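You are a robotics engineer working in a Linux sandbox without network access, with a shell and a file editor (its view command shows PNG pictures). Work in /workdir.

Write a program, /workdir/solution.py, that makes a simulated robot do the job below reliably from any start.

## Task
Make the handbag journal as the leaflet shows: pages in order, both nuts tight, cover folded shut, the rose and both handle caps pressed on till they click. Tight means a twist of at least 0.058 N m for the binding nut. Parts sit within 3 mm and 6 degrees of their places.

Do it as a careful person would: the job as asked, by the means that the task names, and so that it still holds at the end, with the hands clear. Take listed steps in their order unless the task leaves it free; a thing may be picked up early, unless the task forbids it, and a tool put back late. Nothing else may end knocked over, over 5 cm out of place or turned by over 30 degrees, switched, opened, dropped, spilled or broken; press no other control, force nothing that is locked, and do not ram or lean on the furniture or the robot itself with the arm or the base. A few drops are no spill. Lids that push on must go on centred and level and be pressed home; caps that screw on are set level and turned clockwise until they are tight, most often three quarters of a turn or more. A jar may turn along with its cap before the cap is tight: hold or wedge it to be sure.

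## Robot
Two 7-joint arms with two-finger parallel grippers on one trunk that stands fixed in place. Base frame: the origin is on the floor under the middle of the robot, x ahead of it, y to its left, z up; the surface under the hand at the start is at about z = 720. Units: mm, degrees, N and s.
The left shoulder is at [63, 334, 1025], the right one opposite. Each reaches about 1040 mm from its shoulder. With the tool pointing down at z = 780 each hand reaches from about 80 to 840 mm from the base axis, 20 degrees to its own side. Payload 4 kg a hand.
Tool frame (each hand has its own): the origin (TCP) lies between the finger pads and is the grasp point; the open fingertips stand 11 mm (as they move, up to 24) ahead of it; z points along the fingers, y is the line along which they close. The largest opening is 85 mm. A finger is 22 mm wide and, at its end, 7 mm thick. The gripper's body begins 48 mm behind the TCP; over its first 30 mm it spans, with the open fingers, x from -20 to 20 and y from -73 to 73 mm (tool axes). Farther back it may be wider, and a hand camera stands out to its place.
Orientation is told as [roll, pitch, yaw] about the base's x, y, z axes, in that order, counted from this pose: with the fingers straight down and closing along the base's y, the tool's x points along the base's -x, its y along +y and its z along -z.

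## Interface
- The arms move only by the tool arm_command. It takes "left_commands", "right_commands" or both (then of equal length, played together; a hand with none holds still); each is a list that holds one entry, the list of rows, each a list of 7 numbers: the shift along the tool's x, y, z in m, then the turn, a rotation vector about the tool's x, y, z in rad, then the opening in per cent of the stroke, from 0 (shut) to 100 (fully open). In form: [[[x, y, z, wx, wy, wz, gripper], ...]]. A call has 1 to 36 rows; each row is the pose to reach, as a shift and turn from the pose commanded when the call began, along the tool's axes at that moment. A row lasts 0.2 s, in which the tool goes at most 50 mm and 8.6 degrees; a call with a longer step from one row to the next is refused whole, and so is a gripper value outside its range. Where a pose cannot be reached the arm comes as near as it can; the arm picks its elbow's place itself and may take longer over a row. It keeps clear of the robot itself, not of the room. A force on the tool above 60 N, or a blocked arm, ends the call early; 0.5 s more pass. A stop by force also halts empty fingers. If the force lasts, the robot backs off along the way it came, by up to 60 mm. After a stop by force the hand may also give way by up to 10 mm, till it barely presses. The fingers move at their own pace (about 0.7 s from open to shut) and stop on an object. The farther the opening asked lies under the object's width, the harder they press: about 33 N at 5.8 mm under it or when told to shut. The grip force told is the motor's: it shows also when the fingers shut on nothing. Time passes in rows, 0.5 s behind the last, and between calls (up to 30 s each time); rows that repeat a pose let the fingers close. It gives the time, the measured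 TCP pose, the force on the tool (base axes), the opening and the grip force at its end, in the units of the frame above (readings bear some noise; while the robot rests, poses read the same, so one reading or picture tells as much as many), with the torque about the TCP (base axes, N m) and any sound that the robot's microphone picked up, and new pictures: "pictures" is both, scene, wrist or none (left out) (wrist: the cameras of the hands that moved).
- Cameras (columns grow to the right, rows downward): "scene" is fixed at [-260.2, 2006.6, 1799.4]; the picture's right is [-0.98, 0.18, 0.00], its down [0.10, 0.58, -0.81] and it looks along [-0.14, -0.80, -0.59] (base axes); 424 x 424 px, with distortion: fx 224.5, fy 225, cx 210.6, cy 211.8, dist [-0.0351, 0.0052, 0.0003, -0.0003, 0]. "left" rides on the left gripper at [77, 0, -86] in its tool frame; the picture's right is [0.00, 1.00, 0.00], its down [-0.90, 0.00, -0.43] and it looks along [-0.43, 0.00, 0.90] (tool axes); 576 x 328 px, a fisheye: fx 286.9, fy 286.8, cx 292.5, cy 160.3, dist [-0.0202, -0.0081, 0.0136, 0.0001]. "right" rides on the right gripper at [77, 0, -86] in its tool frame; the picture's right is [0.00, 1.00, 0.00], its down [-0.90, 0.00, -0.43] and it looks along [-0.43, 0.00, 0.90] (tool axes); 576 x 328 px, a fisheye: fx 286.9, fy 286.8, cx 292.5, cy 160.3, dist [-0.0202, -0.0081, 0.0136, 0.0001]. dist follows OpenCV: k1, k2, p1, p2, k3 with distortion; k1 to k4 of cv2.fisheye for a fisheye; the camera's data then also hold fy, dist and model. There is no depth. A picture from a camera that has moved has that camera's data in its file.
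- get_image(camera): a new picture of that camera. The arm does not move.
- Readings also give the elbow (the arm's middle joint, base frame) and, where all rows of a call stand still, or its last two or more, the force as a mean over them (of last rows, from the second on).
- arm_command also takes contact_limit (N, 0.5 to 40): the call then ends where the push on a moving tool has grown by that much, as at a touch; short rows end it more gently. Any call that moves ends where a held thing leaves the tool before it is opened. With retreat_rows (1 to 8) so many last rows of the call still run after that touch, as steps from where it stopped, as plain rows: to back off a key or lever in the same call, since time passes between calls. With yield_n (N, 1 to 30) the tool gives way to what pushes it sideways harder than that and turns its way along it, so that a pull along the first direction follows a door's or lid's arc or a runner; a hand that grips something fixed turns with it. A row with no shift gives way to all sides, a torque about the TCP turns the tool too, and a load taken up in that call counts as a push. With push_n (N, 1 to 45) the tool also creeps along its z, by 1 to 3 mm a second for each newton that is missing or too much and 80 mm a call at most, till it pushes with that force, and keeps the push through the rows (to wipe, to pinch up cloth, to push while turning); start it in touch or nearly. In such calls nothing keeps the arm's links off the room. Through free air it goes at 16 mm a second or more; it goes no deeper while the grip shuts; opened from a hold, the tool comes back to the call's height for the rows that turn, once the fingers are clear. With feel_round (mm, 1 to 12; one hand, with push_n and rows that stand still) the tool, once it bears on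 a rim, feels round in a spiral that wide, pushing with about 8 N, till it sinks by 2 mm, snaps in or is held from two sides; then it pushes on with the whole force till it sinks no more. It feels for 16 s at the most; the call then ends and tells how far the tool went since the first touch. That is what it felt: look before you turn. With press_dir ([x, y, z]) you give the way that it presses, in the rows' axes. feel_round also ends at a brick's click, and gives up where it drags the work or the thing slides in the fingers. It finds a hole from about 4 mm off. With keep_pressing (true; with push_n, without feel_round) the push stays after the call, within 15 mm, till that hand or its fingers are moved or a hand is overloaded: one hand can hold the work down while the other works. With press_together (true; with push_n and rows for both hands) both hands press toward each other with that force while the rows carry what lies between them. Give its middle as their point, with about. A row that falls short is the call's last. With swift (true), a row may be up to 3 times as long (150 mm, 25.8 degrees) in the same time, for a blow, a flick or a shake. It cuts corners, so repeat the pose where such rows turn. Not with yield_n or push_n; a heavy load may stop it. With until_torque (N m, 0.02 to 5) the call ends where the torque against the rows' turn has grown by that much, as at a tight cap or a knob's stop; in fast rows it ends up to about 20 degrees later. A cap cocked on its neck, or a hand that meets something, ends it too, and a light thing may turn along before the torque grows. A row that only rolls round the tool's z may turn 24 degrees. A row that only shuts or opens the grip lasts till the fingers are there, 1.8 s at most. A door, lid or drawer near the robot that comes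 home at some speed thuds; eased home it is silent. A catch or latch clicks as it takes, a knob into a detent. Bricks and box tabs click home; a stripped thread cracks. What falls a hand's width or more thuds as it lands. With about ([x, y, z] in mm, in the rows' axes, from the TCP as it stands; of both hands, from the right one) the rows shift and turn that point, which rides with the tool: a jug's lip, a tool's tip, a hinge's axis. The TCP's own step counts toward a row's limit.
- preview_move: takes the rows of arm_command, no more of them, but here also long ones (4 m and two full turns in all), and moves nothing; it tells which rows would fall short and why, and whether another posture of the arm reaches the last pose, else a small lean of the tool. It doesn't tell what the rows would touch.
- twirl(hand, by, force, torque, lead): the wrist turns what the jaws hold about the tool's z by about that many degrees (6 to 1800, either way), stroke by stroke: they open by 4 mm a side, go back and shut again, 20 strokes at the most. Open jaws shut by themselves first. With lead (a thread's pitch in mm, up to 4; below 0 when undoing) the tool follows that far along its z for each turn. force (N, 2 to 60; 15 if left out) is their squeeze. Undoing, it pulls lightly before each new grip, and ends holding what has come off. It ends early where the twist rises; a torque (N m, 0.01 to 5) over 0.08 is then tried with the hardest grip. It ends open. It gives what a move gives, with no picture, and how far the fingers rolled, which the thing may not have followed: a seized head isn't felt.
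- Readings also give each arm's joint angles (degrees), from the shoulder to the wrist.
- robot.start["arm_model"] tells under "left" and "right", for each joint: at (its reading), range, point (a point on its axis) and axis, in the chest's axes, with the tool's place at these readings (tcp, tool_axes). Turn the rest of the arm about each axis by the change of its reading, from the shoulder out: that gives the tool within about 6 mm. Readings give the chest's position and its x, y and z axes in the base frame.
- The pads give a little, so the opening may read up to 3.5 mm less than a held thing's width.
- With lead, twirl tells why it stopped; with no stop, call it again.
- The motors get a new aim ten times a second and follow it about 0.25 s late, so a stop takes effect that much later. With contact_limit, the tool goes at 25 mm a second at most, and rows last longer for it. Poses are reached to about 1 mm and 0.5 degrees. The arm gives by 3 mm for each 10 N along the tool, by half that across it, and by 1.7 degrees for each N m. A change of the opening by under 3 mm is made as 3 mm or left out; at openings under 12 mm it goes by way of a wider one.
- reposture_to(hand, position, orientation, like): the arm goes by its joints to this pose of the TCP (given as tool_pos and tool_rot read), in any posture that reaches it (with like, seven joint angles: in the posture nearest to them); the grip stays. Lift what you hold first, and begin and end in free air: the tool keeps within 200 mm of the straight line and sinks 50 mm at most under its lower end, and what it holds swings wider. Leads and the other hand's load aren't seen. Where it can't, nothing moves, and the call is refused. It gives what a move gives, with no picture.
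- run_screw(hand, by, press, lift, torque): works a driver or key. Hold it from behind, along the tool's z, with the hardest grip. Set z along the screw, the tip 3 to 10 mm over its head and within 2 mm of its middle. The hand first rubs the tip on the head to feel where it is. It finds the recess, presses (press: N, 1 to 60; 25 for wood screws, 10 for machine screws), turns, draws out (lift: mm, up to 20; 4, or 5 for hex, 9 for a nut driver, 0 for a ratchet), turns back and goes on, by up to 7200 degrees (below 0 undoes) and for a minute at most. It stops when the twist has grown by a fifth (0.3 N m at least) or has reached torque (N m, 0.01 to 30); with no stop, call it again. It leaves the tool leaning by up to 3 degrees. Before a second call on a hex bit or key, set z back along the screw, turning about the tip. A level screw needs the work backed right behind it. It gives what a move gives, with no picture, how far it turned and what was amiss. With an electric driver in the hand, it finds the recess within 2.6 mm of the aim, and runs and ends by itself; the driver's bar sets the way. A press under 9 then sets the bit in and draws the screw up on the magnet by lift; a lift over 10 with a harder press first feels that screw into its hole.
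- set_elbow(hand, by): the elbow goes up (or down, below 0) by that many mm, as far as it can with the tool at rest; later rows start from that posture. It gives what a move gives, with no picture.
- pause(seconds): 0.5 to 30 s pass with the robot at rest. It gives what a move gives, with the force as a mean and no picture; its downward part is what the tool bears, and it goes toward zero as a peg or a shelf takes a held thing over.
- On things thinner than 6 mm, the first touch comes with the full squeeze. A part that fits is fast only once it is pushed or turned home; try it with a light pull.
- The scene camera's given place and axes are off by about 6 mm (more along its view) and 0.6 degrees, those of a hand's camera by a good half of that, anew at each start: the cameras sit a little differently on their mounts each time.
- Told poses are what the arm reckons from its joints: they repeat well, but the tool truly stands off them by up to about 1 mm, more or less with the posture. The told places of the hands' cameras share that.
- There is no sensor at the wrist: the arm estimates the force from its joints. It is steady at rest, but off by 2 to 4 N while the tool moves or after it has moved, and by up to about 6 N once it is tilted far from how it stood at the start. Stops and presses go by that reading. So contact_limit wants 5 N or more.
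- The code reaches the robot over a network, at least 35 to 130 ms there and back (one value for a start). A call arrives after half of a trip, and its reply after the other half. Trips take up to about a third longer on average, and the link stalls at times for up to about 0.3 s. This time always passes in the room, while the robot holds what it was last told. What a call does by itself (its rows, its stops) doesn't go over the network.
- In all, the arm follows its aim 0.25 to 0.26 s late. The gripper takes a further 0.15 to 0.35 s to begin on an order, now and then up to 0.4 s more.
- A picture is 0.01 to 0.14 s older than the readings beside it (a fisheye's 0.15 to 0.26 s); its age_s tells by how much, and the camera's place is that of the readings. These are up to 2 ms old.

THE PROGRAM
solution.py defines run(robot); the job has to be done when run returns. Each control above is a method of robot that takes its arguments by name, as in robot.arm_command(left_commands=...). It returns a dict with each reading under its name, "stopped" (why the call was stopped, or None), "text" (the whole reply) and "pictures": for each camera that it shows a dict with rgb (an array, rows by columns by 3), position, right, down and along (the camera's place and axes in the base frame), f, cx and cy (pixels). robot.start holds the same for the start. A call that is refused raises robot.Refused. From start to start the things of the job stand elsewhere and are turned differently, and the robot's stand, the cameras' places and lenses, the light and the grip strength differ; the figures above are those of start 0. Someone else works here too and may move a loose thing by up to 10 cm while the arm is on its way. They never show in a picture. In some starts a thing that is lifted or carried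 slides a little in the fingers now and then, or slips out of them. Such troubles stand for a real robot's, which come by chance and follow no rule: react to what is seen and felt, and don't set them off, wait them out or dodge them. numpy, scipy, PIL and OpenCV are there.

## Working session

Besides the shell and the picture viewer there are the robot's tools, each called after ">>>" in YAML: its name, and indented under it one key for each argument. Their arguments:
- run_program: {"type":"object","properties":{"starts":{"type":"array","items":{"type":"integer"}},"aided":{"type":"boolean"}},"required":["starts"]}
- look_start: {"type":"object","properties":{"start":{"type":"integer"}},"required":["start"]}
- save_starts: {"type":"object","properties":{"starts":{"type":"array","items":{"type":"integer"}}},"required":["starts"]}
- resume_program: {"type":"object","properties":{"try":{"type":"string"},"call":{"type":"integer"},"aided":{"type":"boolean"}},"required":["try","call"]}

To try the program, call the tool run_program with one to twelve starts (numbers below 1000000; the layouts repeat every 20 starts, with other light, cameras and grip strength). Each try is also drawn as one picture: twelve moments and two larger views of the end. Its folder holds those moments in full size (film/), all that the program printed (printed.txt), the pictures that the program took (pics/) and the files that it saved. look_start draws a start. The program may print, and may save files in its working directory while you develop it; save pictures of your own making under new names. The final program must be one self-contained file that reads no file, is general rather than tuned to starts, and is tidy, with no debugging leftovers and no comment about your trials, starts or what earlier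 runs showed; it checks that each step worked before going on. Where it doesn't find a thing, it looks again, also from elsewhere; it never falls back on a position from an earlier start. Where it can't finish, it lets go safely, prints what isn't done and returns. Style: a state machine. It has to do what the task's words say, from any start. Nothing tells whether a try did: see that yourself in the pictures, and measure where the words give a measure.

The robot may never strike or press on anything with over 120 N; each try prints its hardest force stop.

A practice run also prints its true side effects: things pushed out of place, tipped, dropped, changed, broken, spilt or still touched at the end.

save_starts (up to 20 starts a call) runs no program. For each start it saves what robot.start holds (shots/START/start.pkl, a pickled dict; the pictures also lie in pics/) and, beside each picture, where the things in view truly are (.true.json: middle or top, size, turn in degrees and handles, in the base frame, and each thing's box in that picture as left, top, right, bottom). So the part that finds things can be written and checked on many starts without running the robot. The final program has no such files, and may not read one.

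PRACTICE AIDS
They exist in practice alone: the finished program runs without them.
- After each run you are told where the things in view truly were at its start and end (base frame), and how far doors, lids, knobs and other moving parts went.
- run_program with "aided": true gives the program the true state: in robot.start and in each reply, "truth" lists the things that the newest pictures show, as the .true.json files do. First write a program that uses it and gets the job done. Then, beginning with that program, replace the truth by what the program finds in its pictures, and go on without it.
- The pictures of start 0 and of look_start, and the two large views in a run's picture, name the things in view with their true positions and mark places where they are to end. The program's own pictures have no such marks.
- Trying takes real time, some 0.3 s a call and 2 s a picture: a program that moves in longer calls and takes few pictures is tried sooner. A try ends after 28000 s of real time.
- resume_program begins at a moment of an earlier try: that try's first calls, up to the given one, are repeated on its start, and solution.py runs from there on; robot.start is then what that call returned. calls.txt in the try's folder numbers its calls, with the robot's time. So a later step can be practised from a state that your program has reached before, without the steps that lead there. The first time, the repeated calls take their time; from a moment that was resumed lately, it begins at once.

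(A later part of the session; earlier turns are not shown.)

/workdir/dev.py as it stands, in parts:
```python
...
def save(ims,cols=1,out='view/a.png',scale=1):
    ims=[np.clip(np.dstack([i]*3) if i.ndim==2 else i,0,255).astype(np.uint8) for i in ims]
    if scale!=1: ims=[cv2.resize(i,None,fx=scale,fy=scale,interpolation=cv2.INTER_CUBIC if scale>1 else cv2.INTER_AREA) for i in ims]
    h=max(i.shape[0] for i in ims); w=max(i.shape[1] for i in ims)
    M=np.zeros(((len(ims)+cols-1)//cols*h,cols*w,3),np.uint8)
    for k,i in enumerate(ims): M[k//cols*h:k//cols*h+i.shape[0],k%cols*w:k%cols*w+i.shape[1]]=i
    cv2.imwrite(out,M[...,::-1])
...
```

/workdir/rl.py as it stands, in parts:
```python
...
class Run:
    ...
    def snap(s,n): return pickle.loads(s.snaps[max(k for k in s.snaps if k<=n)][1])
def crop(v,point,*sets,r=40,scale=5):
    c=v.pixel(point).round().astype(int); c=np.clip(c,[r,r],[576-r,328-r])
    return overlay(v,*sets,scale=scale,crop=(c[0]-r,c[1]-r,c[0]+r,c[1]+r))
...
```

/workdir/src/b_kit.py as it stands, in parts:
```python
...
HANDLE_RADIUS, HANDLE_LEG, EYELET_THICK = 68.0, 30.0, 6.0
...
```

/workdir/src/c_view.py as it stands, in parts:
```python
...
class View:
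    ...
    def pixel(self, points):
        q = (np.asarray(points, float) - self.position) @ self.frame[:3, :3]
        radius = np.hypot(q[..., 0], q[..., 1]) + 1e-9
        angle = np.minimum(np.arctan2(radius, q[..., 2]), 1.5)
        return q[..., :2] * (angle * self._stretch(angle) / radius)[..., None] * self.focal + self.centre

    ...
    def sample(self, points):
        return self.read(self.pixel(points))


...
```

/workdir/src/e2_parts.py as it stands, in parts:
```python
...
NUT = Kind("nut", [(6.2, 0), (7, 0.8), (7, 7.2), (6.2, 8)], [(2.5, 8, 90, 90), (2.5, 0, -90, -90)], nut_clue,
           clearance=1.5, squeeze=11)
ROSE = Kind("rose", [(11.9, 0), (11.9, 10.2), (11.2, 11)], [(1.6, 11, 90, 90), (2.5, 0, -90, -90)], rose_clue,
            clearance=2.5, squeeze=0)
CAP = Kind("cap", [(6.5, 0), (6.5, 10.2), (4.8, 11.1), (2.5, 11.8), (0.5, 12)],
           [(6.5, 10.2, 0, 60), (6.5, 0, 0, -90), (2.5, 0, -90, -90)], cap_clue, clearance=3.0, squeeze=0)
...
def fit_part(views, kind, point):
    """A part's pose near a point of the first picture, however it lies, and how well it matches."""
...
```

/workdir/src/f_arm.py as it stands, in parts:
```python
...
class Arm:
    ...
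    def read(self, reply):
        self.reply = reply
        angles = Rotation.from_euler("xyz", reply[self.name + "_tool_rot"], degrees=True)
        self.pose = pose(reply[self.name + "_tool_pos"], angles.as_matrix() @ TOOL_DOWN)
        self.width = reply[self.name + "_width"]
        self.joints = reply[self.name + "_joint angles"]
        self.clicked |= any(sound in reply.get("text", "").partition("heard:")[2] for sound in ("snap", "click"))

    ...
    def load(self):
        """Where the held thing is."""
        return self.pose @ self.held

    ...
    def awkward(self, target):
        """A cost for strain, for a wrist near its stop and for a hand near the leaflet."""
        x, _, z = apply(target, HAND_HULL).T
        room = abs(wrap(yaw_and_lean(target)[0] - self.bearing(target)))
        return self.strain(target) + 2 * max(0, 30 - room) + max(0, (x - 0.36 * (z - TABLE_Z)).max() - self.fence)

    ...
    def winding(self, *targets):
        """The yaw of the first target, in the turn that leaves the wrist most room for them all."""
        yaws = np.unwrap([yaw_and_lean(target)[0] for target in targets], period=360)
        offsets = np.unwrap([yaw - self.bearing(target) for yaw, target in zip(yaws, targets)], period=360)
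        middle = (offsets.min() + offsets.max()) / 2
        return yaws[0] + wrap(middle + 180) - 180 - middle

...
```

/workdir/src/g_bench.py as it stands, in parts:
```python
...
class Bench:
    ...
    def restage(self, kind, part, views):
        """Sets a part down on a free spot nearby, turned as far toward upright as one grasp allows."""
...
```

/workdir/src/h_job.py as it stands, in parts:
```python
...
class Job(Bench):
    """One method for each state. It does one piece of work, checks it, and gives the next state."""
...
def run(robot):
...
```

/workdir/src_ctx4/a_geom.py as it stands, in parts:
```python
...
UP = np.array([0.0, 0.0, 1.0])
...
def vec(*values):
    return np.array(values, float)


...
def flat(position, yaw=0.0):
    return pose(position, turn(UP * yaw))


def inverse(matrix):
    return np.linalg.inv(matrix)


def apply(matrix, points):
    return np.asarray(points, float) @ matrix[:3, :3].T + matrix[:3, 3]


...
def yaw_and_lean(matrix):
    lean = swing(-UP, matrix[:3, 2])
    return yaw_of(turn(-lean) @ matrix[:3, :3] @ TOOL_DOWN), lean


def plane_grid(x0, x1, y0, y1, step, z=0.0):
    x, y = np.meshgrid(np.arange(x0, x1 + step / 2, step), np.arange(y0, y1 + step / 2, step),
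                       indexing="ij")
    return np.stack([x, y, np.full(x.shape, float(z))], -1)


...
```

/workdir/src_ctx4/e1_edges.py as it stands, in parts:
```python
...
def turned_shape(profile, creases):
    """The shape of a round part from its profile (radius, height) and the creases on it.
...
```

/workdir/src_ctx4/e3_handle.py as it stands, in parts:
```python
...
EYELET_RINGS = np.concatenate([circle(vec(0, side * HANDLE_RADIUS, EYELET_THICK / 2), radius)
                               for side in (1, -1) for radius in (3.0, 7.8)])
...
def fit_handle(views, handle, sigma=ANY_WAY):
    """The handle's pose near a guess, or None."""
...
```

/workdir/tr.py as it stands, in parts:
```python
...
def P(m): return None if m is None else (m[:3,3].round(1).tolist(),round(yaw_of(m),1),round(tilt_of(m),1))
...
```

```bash
cd /workdir && grep -n "leant\|blocked" runs/023_start11/log.txt | cut -c1-400; awk '/PRESS_CAPS/{f=1} f' runs/023_start11/log.txt | head -60 | cut -c1-260; ls runs/023_start11 runs/023_start11/film | head -40
```

```text
137:[196 444s]    ! arm_command the right upper arm leant on something, up to 19 N|stops so far: 1|stopped in row 13 (right hand): the arm was blocked (upper arm on something outside); the commanded pose is now the measured one
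138:[196 444s] XX Trouble the right arm stopped: stopped in row 13 (right hand): the arm was blocked (upper arm on something outside); the commanded pose is now the measured one
139:[197 445s]    ! arm_command the right upper arm leant on something, up to 15 N|stops so far: 1
[117 277s] == PRESS_CAPS real 253
[118 281s]    leads cap V118 [(1.24, 355, -437), (0.86, 318, -391), (0.58, 467, -379)]
[123 289s]    fit_part ['V120', 'V123'] cap [356.07, -438.18, 732.0] -> [([356.8, -437.0, 725.4], 0.0, 0.0), 0.51]
[123 289s]    locate ['V120'] ([356.8, -437.0, 725.4], 0.0, 0.0) -> [([357.3, -437.0, 725.4], 0.0, 0.0), 0.55]
[123 289s]    locate ['V123'] ([356.8, -437.0, 725.4], 0.0, 0.0) -> [([356.8, -437.0, 725.4], 0.0, 0.0), 0.51]
[126 297s]    locate ['V126'] ([356.8, -437.0, 725.4], -135.0, 0.0) -> [([357.1, -437.0, 725.4], -135.0, 0.0), 0.5]
[126 297s]    fit_edges ['V126', 'V120', 'V123'] -> [([356.9, -437.0, 725.6], -135.0, 0.0), 0.97]
[128 300s]    right touch ([354.0, -439.9, 766.9], 45.0, 180.0) ([354.0, -439.9, 752.9], 45.0, 180.0) -> False ([354.8, -440.2, 753.3], 45.0, 179.8) w 29.6 F [0.9, 0.3, -0.5] q [-21, 35, 0, 131, 0, 13, 65]
[129 301s]    right grip 0 -> None ([354.8, -440.2, 753.3], 45.0, 179.8) w 12.8 F [0.8, 0.1, -0.1] q [-21, 35, 0, 131, 0, 13, 65]
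[129 301s]    right pick ([356.9, -437.0, 725.6], -135.0, 0.0) ([354.0, -439.9, 752.9], 45.0, 180.0) -> None ([354.8, -440.2, 753.3], 45.0, 179.8) w 12.8 F [0.8, 0.1, -0.1] q [-21, 35, 0, 131, 0, 13, 65]
[131 307s]    fit_held V131 cap ([621.6, -147.5, 786.5], -12.4, 0.1) -> ([621.8, -146.8, 786.5], -12.4, 0.1)
[131 307s]    fit_cover ['V131'] ([551.8, -116.9, 734.8], 92.8, 0.0) -> ([551.3, -117.0, 734.8], 92.9, 0.0)
[133 311s]    right touch ([624.6, -148.4, 779.5], 167.9, 179.8) ([624.6, -148.4, 768.0], 167.9, 179.8) -> False ([625.0, -148.1, 770.0], 168.1, 179.9) w 12.8 F [0.3, 0.2, 3.6] q [4, 58, -28, 71, 28, 56, 131]
[133 311s]     foot right -> 7.48
[133 311s]     foot right -> 7.48
[134 314s]    right push 12 -> None ([625.6, -147.9, 769.7], 168.0, 179.8) w 12.8 F [-1.9, -0.8, 12.7] q [4, 58, -28, 71, 28, 56, 131]
[135 316s]    right push 19 -> None ([626.1, -147.9, 768.1], 168.0, 179.7) w 12.8 F [-2.7, -1.5, 18.5] q [4, 58, -28, 71, 28, 56, 131]
[136 319s]    right push 25 -> None ([626.6, -147.6, 767.9], 168.0, 179.7) w 12.8 F [-4.7, -1.9, 24.5] q [4, 58, -27, 71, 28, 56, 131]
[137 320s]    right push 3 -> None ([625.9, -148.0, 768.2], 168.0, 179.7) w 12.8 F [1.7, 1.9, 2.2] q [4, 58, -28, 71, 28, 56, 131]
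[138 322s]    right grip 18.8 -> None ([625.6, -147.4, 768.1], 168.1, 179.7) w 18.4 F [1.1, 1.6, 2.5] q [4, 58, -28, 71, 28, 56, 131]
[144 328s]    right touch ([625.3, -148.4, 782.9], 167.8, 180.0) ([625.3, -148.4, 774.9], 167.8, 180.0) -> False ([626.0, -148.5, 778.6], 167.5, 179.6) w 0.0 F [-1.0, 0.3, 2.7] q [4, 57, -28, 71, 28, 57, 131]
[145 329s] XX Trouble the cap did not click
[146 331s]    right grip 6.0 -> None ([625.4, -149.0, 800.3], 167.5, 179.7) w 6.1 F [1.3, 1.1, -2.0] q [3, 55, -28, 71, 27, 59, 131]
[147 332s] == PRESS_CAPS real 328
[148 337s]    leads cap V148 [(0.9, 317, -392), (0.6, 468, -380)]
[149 340s]    leads cap V149 [(0.9, 317, -392), (0.62, 610, -369), (0.61, 541, -455), (0.6, 468, -380), (0.57, 484, -221), (0.54, 497, -170)]
[150 343s]    leads cap V150 [(0.9, 317, -392), (0.64, 483, -217), (0.62, 610, -369), (0.61, 541, -455), (0.6, 468, -380), (0.54, 497, -170)]
[151 345s]    leads cap V151 [(0.9, 317, -392), (0.71, 629, -213), (0.7, 611, -170), (0.64, 483, -217), (0.62, 610, -369), (0.61, 541, -455)]
[152 348s]    leads cap V152 [(0.9, 317, -392), (0.75, 476, 5), (0.71, 629, -213), (0.7, 611, -170), (0.69, 480, -116), (0.64, 483, -217)]
[153 350s]    leads cap V153 [(0.9, 317, -392), (0.75, 476, 5), (0.71, 629, -213), (0.7, 611, -170), (0.69, 480, -116), (0.64, 483, -217)]
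[158 361s]    fit_part ['V155', 'V158'] cap [312.92, -390.68, 732.0] -> [([320.0, -392.0, 725.9], -83.5, 88.9), 0.38]
[164 379s]    fit_part ['V155', 'V158', 'V161', 'V164'] cap [312.92, -390.68, 732.0] -> [([319.9, -391.9, 725.8], -71.4, 86.3), 0.37]
[164 379s]    locate ['V155'] ([319.9, -391.9, 725.8], -71.4, 86.3) -> [([319.9, -392.4, 725.8], -71.4, 86.3), 0.41]
[164 379s]    locate ['V158'] ([319.9, -391.9, 725.8], -71.4, 86.3) -> [([319.9, -391.9, 725.8], -71.4, 86.3), 0.31]
[167 387s]    locate ['V167'] ([319.9, -391.9, 725.8], -71.4, 86.3) -> [([320.2, -391.9, 725.8], -71.4, 86.3), 0.44]
[167 387s]    fit_edges ['V167', 'V155', 'V158', 'V161', 'V164'] -> [([319.9, -391.9, 725.7], -71.4, 86.3), 0.93]
[169 390s]    right touch ([320.1, -391.9, 760.8], 2.5, 160.0) ([320.1, -391.9, 746.8], 2.5, 160.0) -> False ([320.2, -391.9, 746.4], 2.4, 160.1) w 29.6 F [0.5, 0.4, 0.3] q [-2, 41, 9, 122, -3, 36, 16]
[170 391s]    right grip 0 -> None ([320.2, -391.8, 746.7], 2.4, 160.1) w 12.8 F [0.8, -0.1, -0.1] q [-2, 41, 9, 122, -3, 36, 16]
[170 391s]    right pick ([319.9, -391.9, 725.7], -71.4, 86.3) ([320.1, -391.9, 746.8], 2.5, 160.0) -> None ([320.2, -391.8, 746.7], 2.4, 160.1) w 12.8 F [0.8, -0.1, -0.1] q [-2, 41, 9, 122, -3, 36, 16]
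[174 400s]    right touch ([374.6, -380.8, 747.3], -117.6, 170.1) -> True ([374.3, -381.0, 753.8], -117.6, 170.0) w 12.8 F [-0.5, -0.1, -0.6] q [-5, 36, 18, 133, -64, 22, -34]
[175 401s]    right grip 26.8 -> None ([374.3, -381.0, 753.8], -117.6, 170.0) w 26.9 F [-0.3, 0.3, -1.2] q [-5, 36, 18, 133, -64, 22, -34]
[182 411s]    fit_part ['V179', 'V182'] cap [374.85, -379.42, 732.0] -> [([371.9, -385.0, 731.9], -27.6, 87.9), 0.52]
[188 429s]    fit_part ['V179', 'V182', 'V185', 'V188'] cap [374.85, -379.42, 732.0] -> [([372.0, -385.1, 732.0], -27.4, 87.0), 0.49]
[188 429s]    locate ['V179'] ([372.0, -385.1, 732.0], -27.4, 87.0) -> [([372.0, -385.1, 732.0], -27.4, 87.0), 0.56]
[188 429s]    locate ['V182'] ([372.0, -385.1, 732.0], -27.4, 87.0) -> [([372.0, -385.1, 732.0], -27.4, 87.0), 0.45]
[191 435s]    locate ['V191'] ([372.0, -385.1, 732.0], -27.4, 87.0) -> [([372.3, -385.1, 732.0], -27.4, 87.0), 0.47]
[191 435s]    fit_edges ['V191', 'V179', 'V182', 'V185', 'V188'] -> [([372.1, -385.1, 732.0], -27.4, 87.0), 0.95]
[193 439s]    right touch ([378.9, -372.3, 766.8], 62.0, 165.0) ([378.9, -372.3, 752.8], 62.0, 165.0) -> False ([379.1, -372.3, 752.4], 62.0, 165.0) w 28.8 F [0.4, 1.4, -1.0] q [9, 39, 7, 124, 19, 26, 40]
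[194 440s]    right grip 0 -> None ([379.2, -372.2, 752.6], 62.0, 165.0) w 12.8 F [0.8, 1.5, -0.9] q [9, 39, 7, 124, 19, 26, 40]
[194 440s]    right pick ([372.1, -385.1, 732.0], -27.4, 87.0) ([378.9, -372.3, 752.8], 62.0, 165.0) -> None ([379.2, -372.2, 752.6], 62.0, 165.0) w 12.8 F [0.8, 1.5, -0.9] q [9, 39, 7, 124, 19, 26, 40]
[196 444s]    ! arm_command the right upper arm leant on something, up to 19 N|stops so far: 1|stopped in row 13 (right hand): the arm was blocked (upper arm on something outside); the commanded pose is now the measured one
[196 444s] XX Trouble the right arm stopped: stopped in row 13 (right hand): the arm was blocked (upper arm on something outside); the commanded pose is now the measured one
[197 445s]    ! arm_command the right upper arm leant on something, up to 15 N|stops so far: 1
[198 448s]    ! arm_command stops so far: 1
[199 450s]    ! arm_command stops so far: 1
[200 451s]    ! arm_command stops so far: 1
[200 451s]    right touch ([379.2, -372.2, 752.6], 62.0, 165.0) -> False ([378.8, -371.7, 752.7], 61.9, 164.9) w 12.8 F [0.1, 1.0, 0.5] q [7, 39, 3, 123, 23, 27, 36]
[201 452s]    ! arm_command stops so far: 1
[201 452s]    right grip 18.8 -> None ([378.7, -371.8, 752.7], 61.9, 164.9) w 18.9 F [0.2, 0.9, 0.7] q [7, 39, 3, 123, 23, 27, 36]
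[202 454s]    ! arm_command stops so far: 1
runs/023_start11:
calls.txt
film
film.png
log.txt
pics
printed.txt
snaps.pkl
solution.py

runs/023_start11/film:
00_0s.png
01_26s.png
02_63s.png
03_88s.png
04_116s.png
05_150s.png
06_213s.png
07_267s.png
08_331s.png
09_411s.png
10_566s.png
11_663s.png
```

```bash
cd /workdir && cat rl.py dev.py mont.py; nproc; free -g
```

```text
from dev import *
import pickle
class Run:
    def __init__(s,name):
        s.dir=f'runs/{name}'; d=pickle.load(open(s.dir+'/snaps.pkl','rb')); s.snaps=d['snaps']; s.pics={}
        fs=glob.glob(s.dir+'/pics/*t.png'); ps=np.array([json.load(open(f[:-4]+'.json'))['position'] for f in fs]); ns=np.array([int(f.split('/')[-1].split('_')[0]) for f in fs])
        for n,h,c,w,*pos in d['pics']:
            s.pics[n]=(fs[np.argmin(np.linalg.norm(ps-pos[0],axis=1)+abs(ns-n)*1e-5)],c,w,*pos[1:])
    def __call__(s,n): return load(*s.pics[n])
    def snap(s,n): return pickle.loads(s.snaps[max(k for k in s.snaps if k<=n)][1])
def crop(v,point,*sets,r=40,scale=5):
    c=v.pixel(point).round().astype(int); c=np.clip(c,[r,r],[576-r,328-r])
    return overlay(v,*sets,scale=scale,crop=(c[0]-r,c[1]-r,c[0]+r,c[1]+r))
def ol(v,shape,p): return apply(p,outline_of(shape,p,v)[:,0])
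import glob,json,time,sys
exec(''.join(open(f).read() for f in sorted(glob.glob('/workdir/src/[a-e]*.py'))))
np.set_printoptions(suppress=True,linewidth=200,precision=2)
import pickle,re,functools
def campose(d):
    l,_,r=np.linalg.svd([d["right"],d["down"],d["along"]]); return pose(d["position"],(l@r).T)
@functools.lru_cache(None)
def offset(s,h):
    st=pickle.load(open(f'shots/{s}/start.pkl','rb'))
    return (campose(st['pictures'][h])@inverse(CAMERA_MOUNT))[:3,3]-st[h+'_tool_pos']
def load(f,corr=np.zeros(7),width=85.,hand=None):
    d=json.load(open(f[:-4]+'.json')); d['rgb']=cv2.imread(f)[...,::-1].copy()
    if hand is None:
        hand=campose(d)@inverse(CAMERA_MOUNT); m=re.search(r'(?:start|shots/)(\d+)',f)
        if m and int(m[1])<20: hand=moved(hand,-offset(int(m[1]),f[:-4].split('_')[-1]))
    return View(d,hand,width,corr)
def save(ims,cols=1,out='view/a.png',scale=1):
    ims=[np.clip(np.dstack([i]*3) if i.ndim==2 else i,0,255).astype(np.uint8) for i in ims]
    if scale!=1: ims=[cv2.resize(i,None,fx=scale,fy=scale,interpolation=cv2.INTER_CUBIC if scale>1 else cv2.INTER_AREA) for i in ims]
    h=max(i.shape[0] for i in ims); w=max(i.shape[1] for i in ims)
    M=np.zeros(((len(ims)+cols-1)//cols*h,cols*w,3),np.uint8)
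    for k,i in enumerate(ims): M[k//cols*h:k//cols*h+i.shape[0],k%cols*w:k%cols*w+i.shape[1]]=i
    cv2.imwrite(out,M[...,::-1])
def P(m): return None if m is None else (m[:3,3].round(2).tolist(),round(yaw_of(m),2),round(tilt_of(m),2))
def overlay(v,*sets,scale=3,crop=None):
    im=cv2.resize(np.clip(v.rgb,0,255).astype(np.uint8),None,fx=scale,fy=scale,interpolation=cv2.INTER_CUBIC)
    for pts,col in zip(sets,((255,0,0),(0,0,255),(0,200,0),(255,0,255),(0,255,255))):
        for q in v.pixel(np.asarray(pts).reshape(-1,3)): cv2.circle(im,tuple(int(round(x)) for x in (q+.5)*scale-.5),1,col,-1)
    if crop is not None: im=im[crop[1]*scale:crop[3]*scale,crop[0]*scale:crop[2]*scale]
    return im
def pics(run,hand): return sorted(glob.glob(f'runs/{run}/pics/*{hand}.png'))
def toolpose(v): return v.hand
import sys, cv2, numpy as np
def mont(files, cols, scale, out):
    ims=[]
    for f in files:
        im=cv2.imread(f)
        im=cv2.resize(im,None,fx=scale,fy=scale,interpolation=cv2.INTER_CUBIC if scale>1 else cv2.INTER_AREA)
        cv2.putText(im,f[-32:],(4,14),0,0.45,(0,0,255),1)
        ims.append(im)
    h=max(i.shape[0] for i in ims); w=max(i.shape[1] for i in ims)
    rows=(len(ims)+cols-1)//cols
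    M=np.zeros((rows*h,cols*w,3),np.uint8)
    for k,i in enumerate(ims):
        M[k//cols*h:k//cols*h+i.shape[0],k%cols*w:k%cols*w+i.shape[1]]=i
    cv2.imwrite(out,M)
if __name__=='__main__':
    mont(sys.argv[4:],int(sys.argv[2]),float(sys.argv[3]),sys.argv[1])
2
               total        used        free      shared  buff/cache   available
Mem:               3           0           3           0           0           3
Swap:              0           0           0
```

```bash
cd /workdir && sed -n 190,202p runs/023_start11/calls.txt | cut -c1-300; python3 -c "
import pickle
st=pickle.load(open('shots/11/start.pkl','rb'))
print(st.keys()); import pprint; pprint.pprint(st['arm_model']); print(st['chest position'])
"; python3 mont.py view/a.png 2 1.5 runs/023_start11/film/09_411s.png runs/023_start11/film/10_566s.png; python3 -c "
import cv2; print(cv2.imread('/workdir/runs/023_start11/film/09_411s.png').shape)"
```

```text
190 433.6 s arm_command
191 435.2 s arm_command
192 436.2 s arm_command
193 438.6 s arm_command
194 439.8 s arm_command
195 441.0 s arm_command
196 444.5 s arm_command
197 445.3 s arm_command
198 448.5 s arm_command
199 449.5 s arm_command
200 451.2 s arm_command
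201 452.4 s arm_command
202 453.9 s arm_command
dict_keys(['stopped', 'text', 'time_s', 'left_tool_pos', 'left_tool_rot', 'left_wrist_force', 'left_wrist_torque', 'left_width', 'left_gripper_force', 'left_joint angles', 'left_elbow', 'right_tool_pos', 'right_tool_rot', 'right_wrist_force', 'right_wrist_torque', 'right_width', 'right_gripper_force', 'right_joint angles', 'right_elbow', 'chest position', 'chest axes', 'pictures', 'arm_model'])
{'left': {'at': [-24.88, 22.61, -50.97, 82.83, 17.53, 82.8, 153.92],
          'axis': [[0.0, 0.0, -1.0],
                   [-0.4208, 0.9072, 0.0],
                   [0.3488, 0.1618, 0.9231],
                   [0.3855, 0.873, -0.2987],
                   [0.8911, -0.4362, -0.125],
                   [0.4397, 0.8981, 0.0002],
                   [0.0004, 0.0, -1.0]],
          'point': [[60.0, 330.0, -128.4],
                    [57.7, 334.9, 0.0],
                    [128.4, 374.7, 194.2],
                    [199.4, 403.2, 390.3],
                    [382.6, 306.7, 366.2],
                    [477.0, 260.3, 352.9],
                    [476.9, 260.1, 185.5]],
          'range': [[-175.0, 175.0],
                    [-126.0, 126.0],
                    [-175.0, 175.0],
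                    [2.0, 145.0],
                    [-175.0, 175.0],
                    [-117.0, 117.0],
                    [-175.0, 175.0]],
          'slides': [False, False, False, False, False, False, False],
          'tcp': [477.0, 260.1, 43.4],
          'tool_axes': [[-1.0, 0.0, -0.0004],
                        [0.0, 1.0, 0.0],
                        [0.0004, 0.0, -1.0]]},
 'right': {'at': [3.91, 34.98, -34.77, 76.86, 19.87, 74.2, 140.83],
           'axis': [[0.0, 0.0, 1.0],
                    [-0.0683, 0.9977, 0.0],
                    [-0.572, -0.0391, -0.8193],
                    [-0.5222, 0.7876, 0.3269],
                    [-0.746, -0.6077, 0.2723],
                    [-0.6316, 0.7753, 0.0],
                    [0.0, 0.0001, 1.0]],
           'point': [[60.0, -330.0, -128.4],
                     [60.4, -335.4, 0.0],
                     [181.1, -333.5, 172.4],
                     [298.1, -320.2, 346.8],
                     [450.3, -188.6, 292.2],
                     [529.2, -124.0, 263.3],
                     [529.1, -123.9, 95.8]],
           'range': [[-175.0, 175.0],
                     [-126.0, 126.0],
                     [-175.0, 175.0],
                     [2.0, 145.0],
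                     [-175.0, 175.0],
                     [-117.0, 117.0],
                     [-175.0, 175.0]],
           'slides': [False, False, False, False, False, False, False],
           'tcp': [529.1, -123.9, -46.2],
           'tool_axes': [[-1.0, 0.0, 0.0],
                         [0.0, 1.0, -0.0001],
                         [0.0, -0.0001, -1.0]]}}
[0.0, -0.0, 1024.9]
(400, 640, 3)
```

View /workdir/view/a.png

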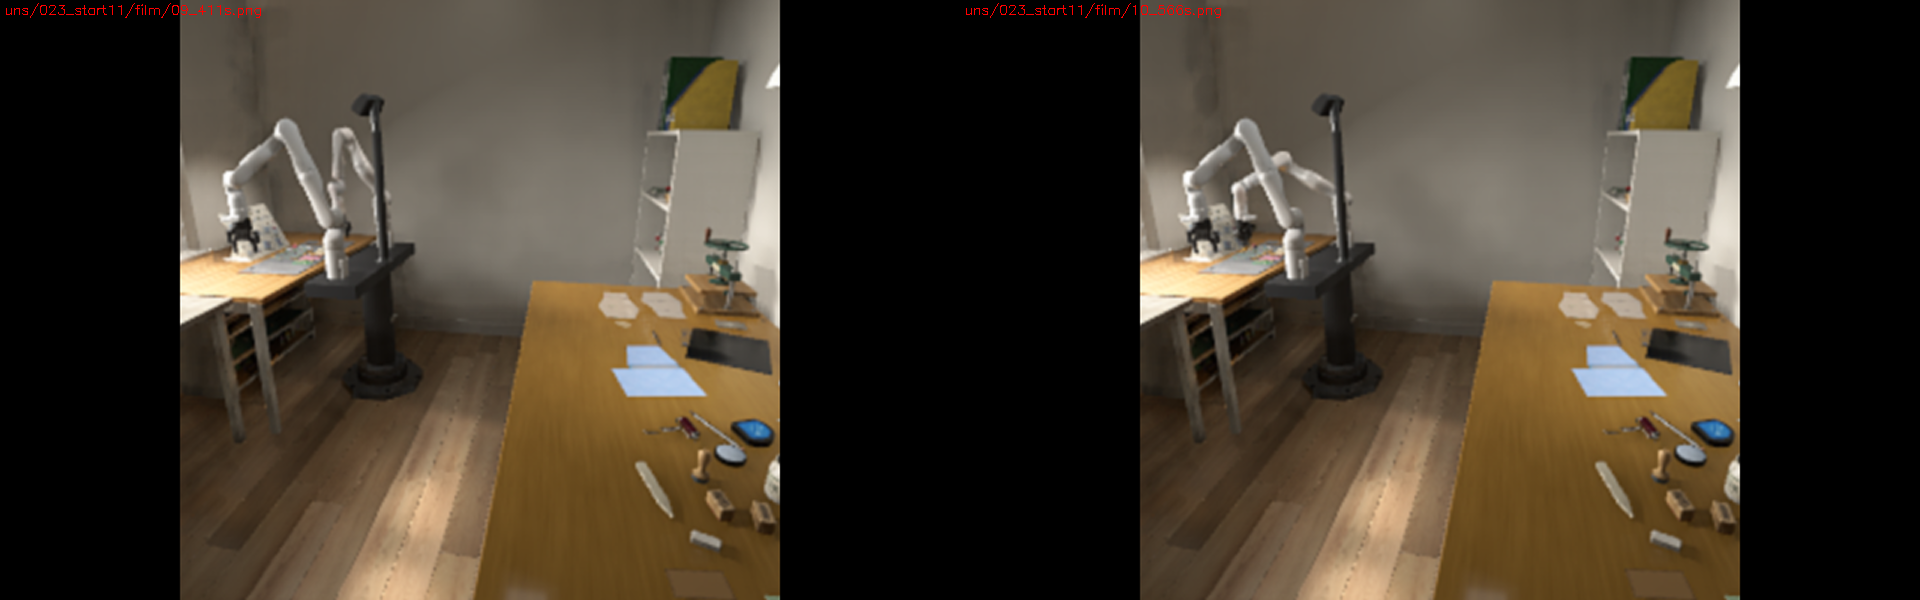

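```bash
cd /workdir && cat > fake.py <<'EOF'
from rl import *
exec(''.join(open(f).read() for f in sorted(glob.glob('/workdir/src/[f-h]*.py'))))
class R0:
    def __init__(s,n): s.start=pickle.load(open(f'shots/{n%20}/start.pkl','rb'))
    class Refused(Exception): pass
def job_at(run,n):
    r=Run(run); d=r.snap(n); j=Job(R0(int(run.split('start')[1].split('_')[0])))
    for k,v in d.items():
        if k in('left','right'): getattr(j,k).__dict__.update(v)
        elif k=='leads': j.leads={kk:v[kk.name] for kk in (NUT,ROSE,CAP)}
        else: setattr(j,k,v)
    return r,j
EOF
cat > t.py <<'EOF'
from fake import *
r,j=job_at('023_start11',180)
for vs,pt in (((155,158,161,164),[312.92, -390.68, 732.0]),((179,182,185,188),[374.85, -379.42, 732.0])):
    views=[r(n) for n in vs]
    part,s=fit_part(views,CAP,vec(*pt)); print(P(part),part[:3,2])
    a=j.right
    def tp(arm,kind,part,views,grasp): a.held=inverse(grasp)@part; print('grasp',P(grasp),yaw_and_lean(grasp))
    j.take_part=tp; j.left.park=lambda:0
    def tr(t,**k): print('travel',P(t),yaw_and_lean(t),'wrist',apply(t,(0,0,-310)),'wind',a.winding(t),'awk',a.awkward(t),'stance',P(t@a.held)); raise StopIteration
    a.travel=tr
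    try: j.restage(CAP,part,views)
    except StopIteration: pass
print(P(j.block),j.right.fence)
EOF
python3 t.py; cat shots/11/pics/000_scene.true.json | python3 -c "
import json,sys
d=json.load(sys.stdin)
for t in (d if isinstance(d,list) else d.get('things',d)): print(t)" | cut -c1-220
```

```text
([319.92, -391.94, 725.82], -70.94, 86.3) [-1.   -0.04  0.06]
grasp ([320.09, -391.93, 746.92], 2.45, 160.0) (-177.5514705811112, array([-0.85, 19.98,  0.  ]))
travel ([374.54, -380.58, 767.39], -117.55, 170.0) (62.44852941888877, array([ 8.87, -4.63,  0.  ])) wrist [ 349.64 -428.3  1072.68] wind -297.5514705811112 awk 0.0 stance ([372.92, -383.68, 746.58], 125.55, 96.3)
([372.03, -385.06, 731.98], -27.36, 86.96) [0.47 0.88 0.05]
grasp ([378.81, -372.29, 752.79], 62.02, 165.0) (-117.98206376678021, array([-13.25,   7.04,   0.  ]))
travel ([402.88, -390.11, 761.6], 47.02, 125.0) (-132.98206376678024, array([ 40.24, -37.5 ,   0.  ])) wrist [ 229.75 -575.88  939.4 ] wind -132.98206376678024 awk 12.514735225247819 stance ([412.85, -379.42, 740.9], -31.85, 16.96)
([551.08, -103.99, 734.0], 91.5, 0.0) 676.0830949271697
{'name': 'journal cover', 'centre': [552.0, 64.0, 749.0], 'size': [102.0, 154.0, 37.0], 'yaw': 71.0, 'tilt': 4, 'foot_top_z': [726.0, 772.0], 'box': [58, 179, 80, 188]}
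{'name': 'board page', 'centre': [386.0, -105.0, 735.0], 'size': [54.0, 112.0, 3.0], 'yaw': -88.0, 'tilt': 0, 'foot_top_z': [734.0, 737.0], 'box': [91, 178, 103, 181]}
{'name': 'board page', 'centre': [392.0, -290.0, 735.0], 'size': [54.0, 112.0, 3.0], 'yaw': -88.0, 'tilt': 0, 'foot_top_z': [734.0, 737.0]}
{'name': 'board page', 'centre': [381.0, 80.0, 735.0], 'size': [54.0, 112.0, 3.0], 'yaw': -88.0, 'tilt': 0, 'foot_top_z': [734.0, 737.0], 'box': [78, 183, 96, 187]}
{'name': 'board page', 'centre': [389.0, -197.0, 735.0], 'size': [54.0, 112.0, 3.0], 'yaw': -88.0, 'tilt': 0, 'foot_top_z': [734.0, 737.0]}
{'name': 'board page', 'centre': [384.0, -12.0, 735.0], 'size': [54.0, 112.0, 3.0], 'yaw': -88.0, 'tilt': 0, 'foot_top_z': [734.0, 737.0], 'box': [86, 181, 101, 183]}
{'name': 'bead handle', 'centre': [545.0, -259.0, 736.0], 'size': [112.0, 152.0, 13.0], 'yaw': 145.0, 'tilt': 4, 'foot_top_z': [724.0, 748.0], 'box': [79, 173, 97, 176]}
{'name': 'binding nut', 'centre': [478.0, 222.0, 730.0], 'size': [14.0, 14.0, 8.0], 'yaw': 143.0, 'tilt': 0, 'foot_top_z': [726.0, 734.0]}
{'name': 'binding nut', 'centre': [592.0, 230.0, 730.0], 'size': [14.0, 14.0, 8.0], 'yaw': -149.0, 'tilt': 0, 'foot_top_z': [726.0, 734.0]}
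{'name': 'rose button', 'centre': [377.0, 251.0, 732.0], 'size': [24.0, 24.0, 12.0], 'yaw': 136.0, 'tilt': 0, 'foot_top_z': [726.0, 737.0]}
{'name': 'handle cap', 'centre': [357.0, -437.0, 732.0], 'size': [13.0, 13.0, 12.0], 'yaw': -165.0, 'tilt': 0, 'foot_top_z': [726.0, 738.0]}
{'name': 'handle cap', 'centre': [314.0, -392.0, 726.0], 'size': [13.0, 13.0, 12.0], 'yaw': -94.0, 'tilt': 87, 'foot_top_z': [718.0, 735.0]}
{'name': 'pressing block', 'centre': [551.0, -104.0, 730.0], 'size': [231.0, 160.0, 8.0], 'yaw': -88.0, 'tilt': 0, 'foot_top_z': [726.0, 734.0], 'box': [63, 175, 95, 183]}
{'name': 'journal cover front panel', 'centre': [511.0, -53.0, 738.0], 'handles': [[513.0, -101.0, 741.0]], 'moves': 'turns', 'axis': [-0.95, 0.33, -0.02], 'pivot': [527.0, -10.0, 736.0], 'now': -0.5, 'shut_open': [90.0,
{'name': 'project board', 'centre': [481.0, -102.0, 723.0], 'size': [780.0, 330.0, 6.0], 'yaw': -88.0, 'tilt': 0, 'foot_top_z': [720.0, 726.0], 'box': [41, 170, 124, 195]}
{'name': 'journal cover spine', 'centre': [531.0, 3.0, 735.0], 'moves': 'turns', 'axis': [-0.95, 0.33, -0.02], 'pivot': [535.0, 15.0, 734.0], 'now': 0.0, 'shut_open': [90.0, 0.0]}
```

```bash
cd /workdir && grep -n "handle\|HANDLE\|XX\|==" runs/023_start7/log.txt | cut -c1-210 | head -50
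```

```text
1:[0 0s] == SURVEY real 0
7:[2 12s] == SEAT_COVER real 15
10:[3 16s] == CALIBRATE real 19
18:[30 80s] == SEAT_COVER real 66
21:[31 84s] == CALIBRATE real 69
22:[31 84s] == MAKE_ROOM real 69
33:[48 122s]    spot_handle V48 -> [([438.9, -277.8, 736.0], 136.0, 0.0), 0.78]
34:[48 122s]    fit_handle ['V48'] ([438.9, -277.8, 736.0], 136.0, 0.0) -> ([438.4, -279.0, 729.4], 136.4, 5.9)
35:[50 126s]    fit_handle ['V50'] ([438.4, -279.0, 729.4], 136.4, 5.9) -> ([437.4, -277.9, 729.3], 136.2, 5.8)
41:[59 139s] == MAKE_ROOM real 117
45:[69 159s]    spot_handle V69 -> [([441.5, -353.6, 736.0], 136.0, 0.0), 0.79]
46:[69 159s]    fit_handle ['V69'] ([441.5, -353.6, 736.0], 136.0, 0.0) -> ([440.8, -354.1, 735.5], 136.3, 3.2)
47:[69 159s] == PRESS_ROSE real 131
65:[93 211s] == LAY_HANDLE real 187
67:[95 218s]    spot_handle V95 -> [([441.9, -353.5, 736.0], 136.0, 0.0), 0.79]
68:[95 218s]    fit_handle ['V95'] ([441.9, -353.5, 736.0], 136.0, 0.0) -> ([440.8, -354.1, 735.2], 136.3, 3.3)
69:[97 222s]    fit_handle ['V97'] ([440.8, -354.1, 735.2], 136.3, 3.3) -> ([440.6, -354.3, 735.1], 136.3, 3.7)
71:[99 226s] XX Trouble the fingers met something before they were round the part
73:[101 229s] == LAY_HANDLE real 202
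75:[104 236s]    spot_handle V104 -> [([441.9, -352.8, 736.0], 136.0, 0.0), 0.8]
76:[104 236s]    fit_handle ['V104'] ([441.9, -352.8, 736.0], 136.0, 0.0) -> ([440.6, -354.3, 735.0], 136.3, 3.3)
77:[106 240s]    fit_handle ['V106'] ([440.6, -354.3, 735.0], 136.3, 3.3) -> ([440.8, -354.2, 735.4], 136.2, 3.9)
79:[108 244s] XX Trouble the fingers met something before they were round the part
81:[110 246s] == LAY_HANDLE real 217
83:[113 253s]    spot_handle V113 -> [([442.2, -353.1, 736.0], 136.0, 0.0), 0.79]
84:[113 253s]    fit_handle ['V113'] ([442.2, -353.1, 736.0], 136.0, 0.0) -> ([440.5, -354.4, 735.2], 136.3, 3.2)
85:[115 257s]    fit_handle ['V115'] ([440.5, -354.4, 735.2], 136.3, 3.2) -> ([440.8, -354.3, 735.0], 136.3, 3.8)
87:[117 261s] XX Trouble the fingers met something before they were round the part
89:[119 264s] == LAY_HANDLE real 231
91:[122 271s]    spot_handle V122 -> [([441.2, -352.7, 736.0], 136.0, 0.0), 0.8]
92:[122 271s]    fit_handle ['V122'] ([441.2, -352.7, 736.0], 136.0, 0.0) -> ([440.7, -354.1, 734.9], 136.4, 2.9)
93:[124 275s]    fit_handle ['V124'] ([440.7, -354.1, 734.9], 136.4, 2.9) -> ([440.5, -354.3, 735.7], 136.3, 3.6)
95:[126 279s] XX Trouble the fingers met something before they were round the part
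97:[128 282s] == LAY_HANDLE real 246
99:[131 288s]    spot_handle V131 -> [([442.1, -352.9, 736.0], 136.0, 0.0), 0.8]
100:[131 288s]    fit_handle ['V131'] ([442.1, -352.9, 736.0], 136.0, 0.0) -> ([440.6, -354.0, 735.5], 136.4, 3.5)
101:[133 293s]    fit_handle ['V133'] ([440.6, -354.0, 735.5], 136.4, 3.5) -> ([440.6, -354.3, 735.0], 136.3, 3.8)
103:[135 297s] XX Trouble the fingers met something before they were round the part
105:[137 299s] == LAY_HANDLE real 262
107:[140 306s]    spot_handle V140 -> [([441.0, -352.4, 736.0], 136.0, 0.0), 0.8]
108:[140 306s]    fit_handle ['V140'] ([441.0, -352.4, 736.0], 136.0, 0.0) -> ([440.6, -353.9, 735.3], 136.4, 3.0)
109:[142 310s]    fit_handle ['V142'] ([440.6, -353.9, 735.3], 136.4, 3.0) -> ([440.8, -354.4, 735.1], 136.3, 3.7)
111:[144 314s] XX Trouble the fingers met something before they were round the part
```

```bash
cd /workdir && cat > t.py <<'EOF'
from fake import *
r=Run('023_start7')
ims=[]
for n in (48,69):
    v=r(n); g=plane_grid(340,640,-520,-120,0.7,730)[::-1,::-1]; ims.append(v.sample(g)[0])
ims+= [r(50).rgb, r(97).rgb]
save(ims,2)
EOF
python3 t.py
```

```text
(no output)
```

View /workdir/view/a.png

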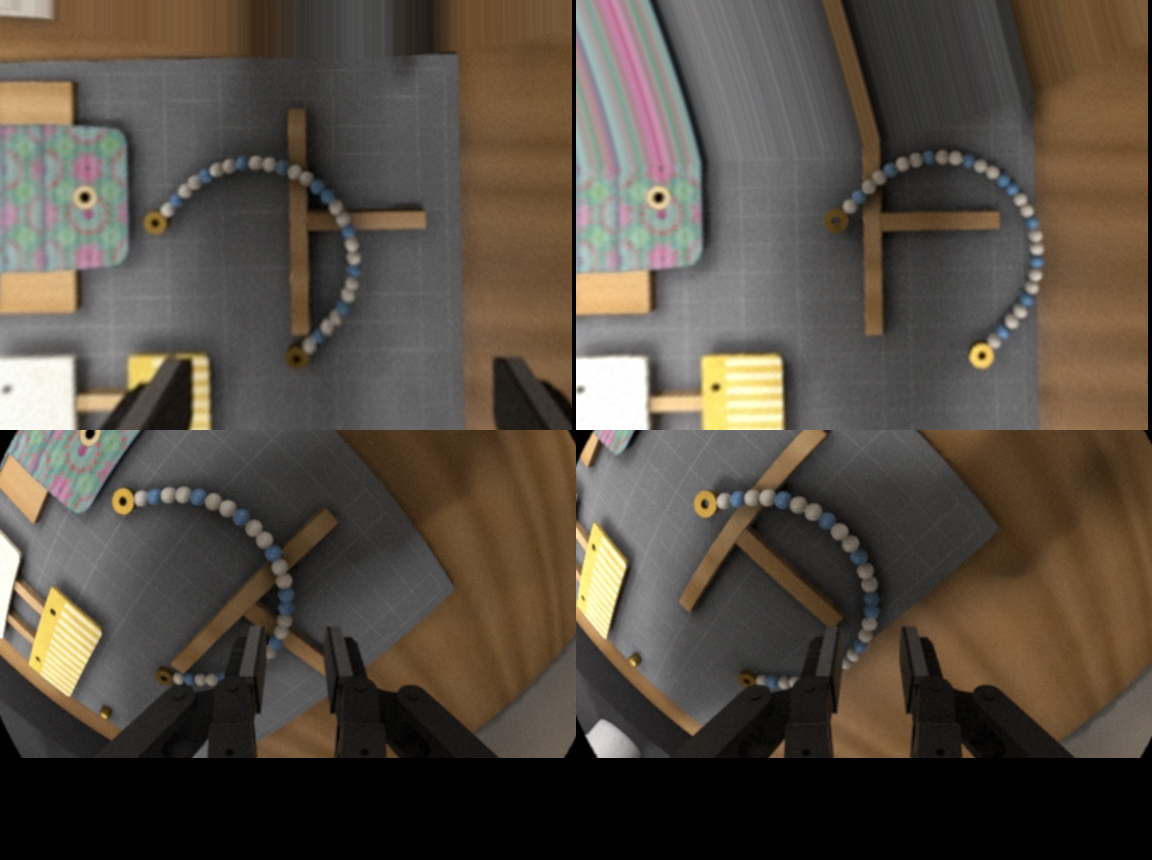

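```bash
cd /workdir && for r in 023_start6 023_start11 023_start16 023_start18; do echo $r; grep "fit_handle\|XX.*handle" runs/$r/log.txt | cut -c1-150 | head -9; done
```

```text
023_start6
[45 117s]    fit_handle ['V45'] ([490.5, -184.0, 736.0], 90.0, 0.0) -> ([491.5, -184.7, 736.1], 90.0, 0.7)
[79 183s]    fit_handle ['V79'] ([492.0, -184.6, 736.0], 90.0, 0.0) -> ([491.9, -185.2, 736.6], 90.0, 0.4)
[81 187s]    fit_handle ['V81'] ([491.9, -185.2, 736.6], 90.0, 0.4) -> ([492.3, -184.8, 730.8], 89.5, 5.8)
[88 202s]    fit_handle ['V88'] ([491.5, -185.1, 736.0], 90.0, 0.0) -> ([491.8, -184.6, 736.7], 90.0, 0.3)
[90 206s]    fit_handle ['V90'] ([491.8, -184.6, 736.7], 90.0, 0.3) -> ([491.7, -184.8, 736.3], 89.8, 1.0)
[96 216s]    fit_handle ['V96'] ([513.2, 13.9, 760.7], 90.2, 0.2) -> ([513.8, 12.4, 759.9], 90.1, 0.8)
[102 227s]    fit_handle ['V102'] ([513.9, 13.9, 737.7], 90.2, 0.0) -> ([514.3, 13.7, 738.4], 90.3, 0.4)
023_start11
[7 29s]    fit_handle ['V7'] ([586.1, -290.4, 736.0], -34.0, 0.0) -> ([583.5, -289.4, 728.5], -34.8, 4.8)
[9 36s]    fit_handle ['V9'] ([583.5, -289.4, 728.5], -34.8, 4.8) -> ([583.4, -282.3, 728.8], -34.7, 3.6)
[24 67s]    fit_handle ['V24'] ([592.2, -439.0, 736.0], -30.0, 0.0) -> ([590.1, -441.3, 728.8], -31.1, 4.6)
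[76 187s]    fit_handle ['V76'] ([592.6, -437.2, 736.0], -30.0, 0.0) -> ([592.2, -438.9, 733.0], -31.3, 4.3)
[103 248s]    fit_handle ['V103'] ([593.2, -437.2, 736.0], -30.0, 0.0) -> ([592.4, -439.3, 733.0], -31.5, 4.8)
[105 255s]    fit_handle ['V105'] ([592.4, -439.3, 733.0], -31.5, 4.8) -> ([592.6, -438.9, 730.1], -31.6, 4.0)
[111 266s]    fit_handle ['V111'] ([554.8, -150.7, 760.7], 92.5, 0.4) -> ([554.7, -150.8, 761.0], 92.4, 0.5)
[117 277s]    fit_handle ['V117'] ([553.4, -150.8, 737.8], 92.8, 0.0) -> ([553.3, -150.7, 738.5], 92.9, 0.5)
023_start16
[116 252s]    fit_handle ['V116'] ([702.0, -299.8, 736.0], -50.0, 0.0) -> ([701.0, -300.0, 722.7], -50.6, 8.7)
[142 307s]    fit_handle ['V142'] ([702.2, -300.0, 736.0], -50.0, 0.0) -> ([700.9, -299.3, 723.6], -50.3, 7.9)
[144 315s]    fit_handle ['V144'] ([700.9, -299.3, 723.6], -50.3, 7.9) -> ([701.0, -299.7, 722.4], -50.5, 9.5)
[150 327s]    fit_handle ['V150'] ([601.4, 10.3, 759.1], 92.2, 0.3) -> ([602.1, 9.3, 754.3], 91.8, 3.5)
[156 338s]    fit_handle ['V156'] ([602.3, 10.6, 736.1], 92.3, 0.0) -> ([602.3, 10.3, 736.9], 92.4, 0.6)
023_start18
[6 27s]    fit_handle ['V6'] ([699.5, -251.3, 736.0], -46.0, 0.0) -> ([701.9, -249.6, 740.4], -43.7, 4.9)
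[74 190s]    fit_handle ['V74'] ([701.9, -252.4, 736.0], -44.0, 0.0) -> ([701.7, -250.9, 735.5], -43.4, 5.9)
[76 194s]    fit_handle ['V76'] ([701.7, -250.9, 735.5], -43.4, 5.9) -> ([701.6, -252.1, 733.7], -43.8, 3.9)
[95 228s]    fit_handle ['V95'] ([699.0, -305.6, 736.0], -44.0, 0.0) -> ([699.8, -304.4, 731.9], -43.5, 4.6)
[128 296s]    fit_handle ['V128'] ([699.7, -305.3, 736.0], -44.0, 0.0) -> ([700.2, -304.6, 731.6], -43.4, 4.6)
[130 303s]    fit_handle ['V130'] ([700.2, -304.6, 731.6], -43.4, 4.6) -> ([700.1, -305.5, 731.2], -43.8, 4.8)
[136 315s]    fit_handle ['V136'] ([646.5, -31.2, 761.0], 89.6, 0.2) -> ([646.6, -30.5, 760.6], 89.5, 1.0)
[142 326s]    fit_handle ['V142'] ([645.2, -30.8, 737.4], 90.0, 0.0) -> None
[142 326s] XX Trouble the handle's eyelets are not down on both pins
```

```bash
cd /workdir && cp -r src src_ctx5 && cat > t.py <<'EOF'
from fake import *
EY=turned_shape([(7.8,-3),(7.8,3)],[(7.8,3,0,90),(3,3,90,90)])
old=handle_shape
def new(eye):
    ends=[vec(0,s*HANDLE_RADIUS,0) for s in (1,-1)]
    return np.concatenate([EY(eye-e)+[e,0*UP] for e in ends]+[old(eye)[len(EYELET_RINGS):]])
cases=[('023_start6',79,81,flat((492.0,-184.6,736),90)),('023_start6',88,90,flat((492.0,-184.6,736),90)),('023_start11',7,9,flat((586.1,-290.4,736),-34)),('023_start11',103,105,flat((593.2,-437.2,736),-30)),('023_start16',142,144,flat((702.2,-300,736),-50)),('023_start18',74,76,flat((701.9,-252.4,736),-44)),('023_start7',48,50,flat((438.9,-277.8,736),136))]
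ims=[]
for run,a,b,g in cases:
    r=Run(run); va,vb=r(a),r(b)
    for sh in (old,new):
        handle_shape=sh; import fake; fake.handle_shape=sh; fit_handle.__globals__['handle_shape']=sh
        h=fit_handle([va],g); h2=fit_handle([vb],h); h3=fit_handle([va,vb],h)
        print(run,sh.__name__,P(h),P(h2),P(h3))
    if h2 is not None: ims.append(crop(vb,apply(h2,max([(0,68,0),(0,-68,0)],key=lambda e:-vb.pixel(apply(h2,e))[1])),ol(vb,new,h2),r=30))
save(ims,4)
EOF
python3 t.py
```

```text
023_start6 handle_shape ([491.94, -185.16, 736.64], 89.97, 0.39) ([492.35, -184.74, 730.44], 89.47, 6.07) ([491.74, -184.85, 736.44], 90.02, 1.26)
023_start6 new ([491.96, -185.12, 736.88], 89.99, 0.24) ([491.94, -184.67, 739.82], 89.67, 1.22) ([491.78, -184.85, 736.53], 89.99, 1.21)
023_start6 handle_shape ([491.78, -184.58, 736.65], 90.01, 0.32) ([491.7, -184.84, 736.33], 89.81, 1.03) ([491.69, -184.66, 736.31], 89.93, 0.93)
023_start6 new ([491.79, -184.58, 736.87], 90.02, 0.18) ([491.69, -184.84, 736.4], 89.81, 0.97) ([491.7, -184.66, 736.29], 89.95, 0.98)
023_start11 handle_shape ([583.45, -289.39, 728.45], -34.76, 4.78) ([583.36, -282.29, 728.78], -34.74, 3.62) None
023_start11 new ([583.15, -289.38, 728.14], -34.94, 5.03) ([583.32, -282.33, 728.84], -34.77, 3.58) ([582.96, -282.33, 724.1], -35.0, 4.77)
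023_start11 handle_shape ([592.36, -439.35, 733.01], -31.46, 4.78) ([592.53, -438.94, 730.13], -31.62, 4.01) ([592.51, -439.0, 732.12], -31.45, 4.54)
023_start11 new ([592.32, -439.38, 733.17], -31.51, 4.74) ([592.56, -438.95, 730.23], -31.64, 3.91) ([592.49, -439.04, 732.22], -31.5, 4.51)
023_start16 handle_shape ([700.88, -299.36, 723.61], -50.34, 7.94) ([700.97, -299.71, 722.39], -50.53, 9.48) ([701.02, -299.53, 722.81], -50.43, 9.21)
023_start16 new ([700.97, -299.38, 723.92], -50.29, 7.91) ([700.91, -299.82, 722.49], -50.61, 9.4) ([701.08, -299.58, 723.18], -50.42, 9.01)
023_start18 handle_shape ([701.75, -250.85, 735.52], -43.4, 5.89) ([701.6, -252.14, 733.67], -43.81, 3.84) ([701.5, -251.92, 734.43], -43.91, 4.23)
023_start18 new ([701.75, -251.0, 735.63], -43.48, 5.47) ([701.64, -252.11, 733.65], -43.77, 3.77) ([701.53, -251.9, 734.46], -43.9, 4.24)
023_start7 handle_shape ([438.43, -278.99, 729.44], 136.36, 5.92) ([437.37, -277.85, 729.42], 136.19, 5.75) ([437.54, -278.48, 728.93], 136.38, 5.5)
023_start7 new ([438.38, -279.04, 729.33], 136.4, 5.95) ([437.33, -277.82, 729.62], 136.2, 5.55) ([437.6, -278.42, 729.21], 136.35, 5.36)
```

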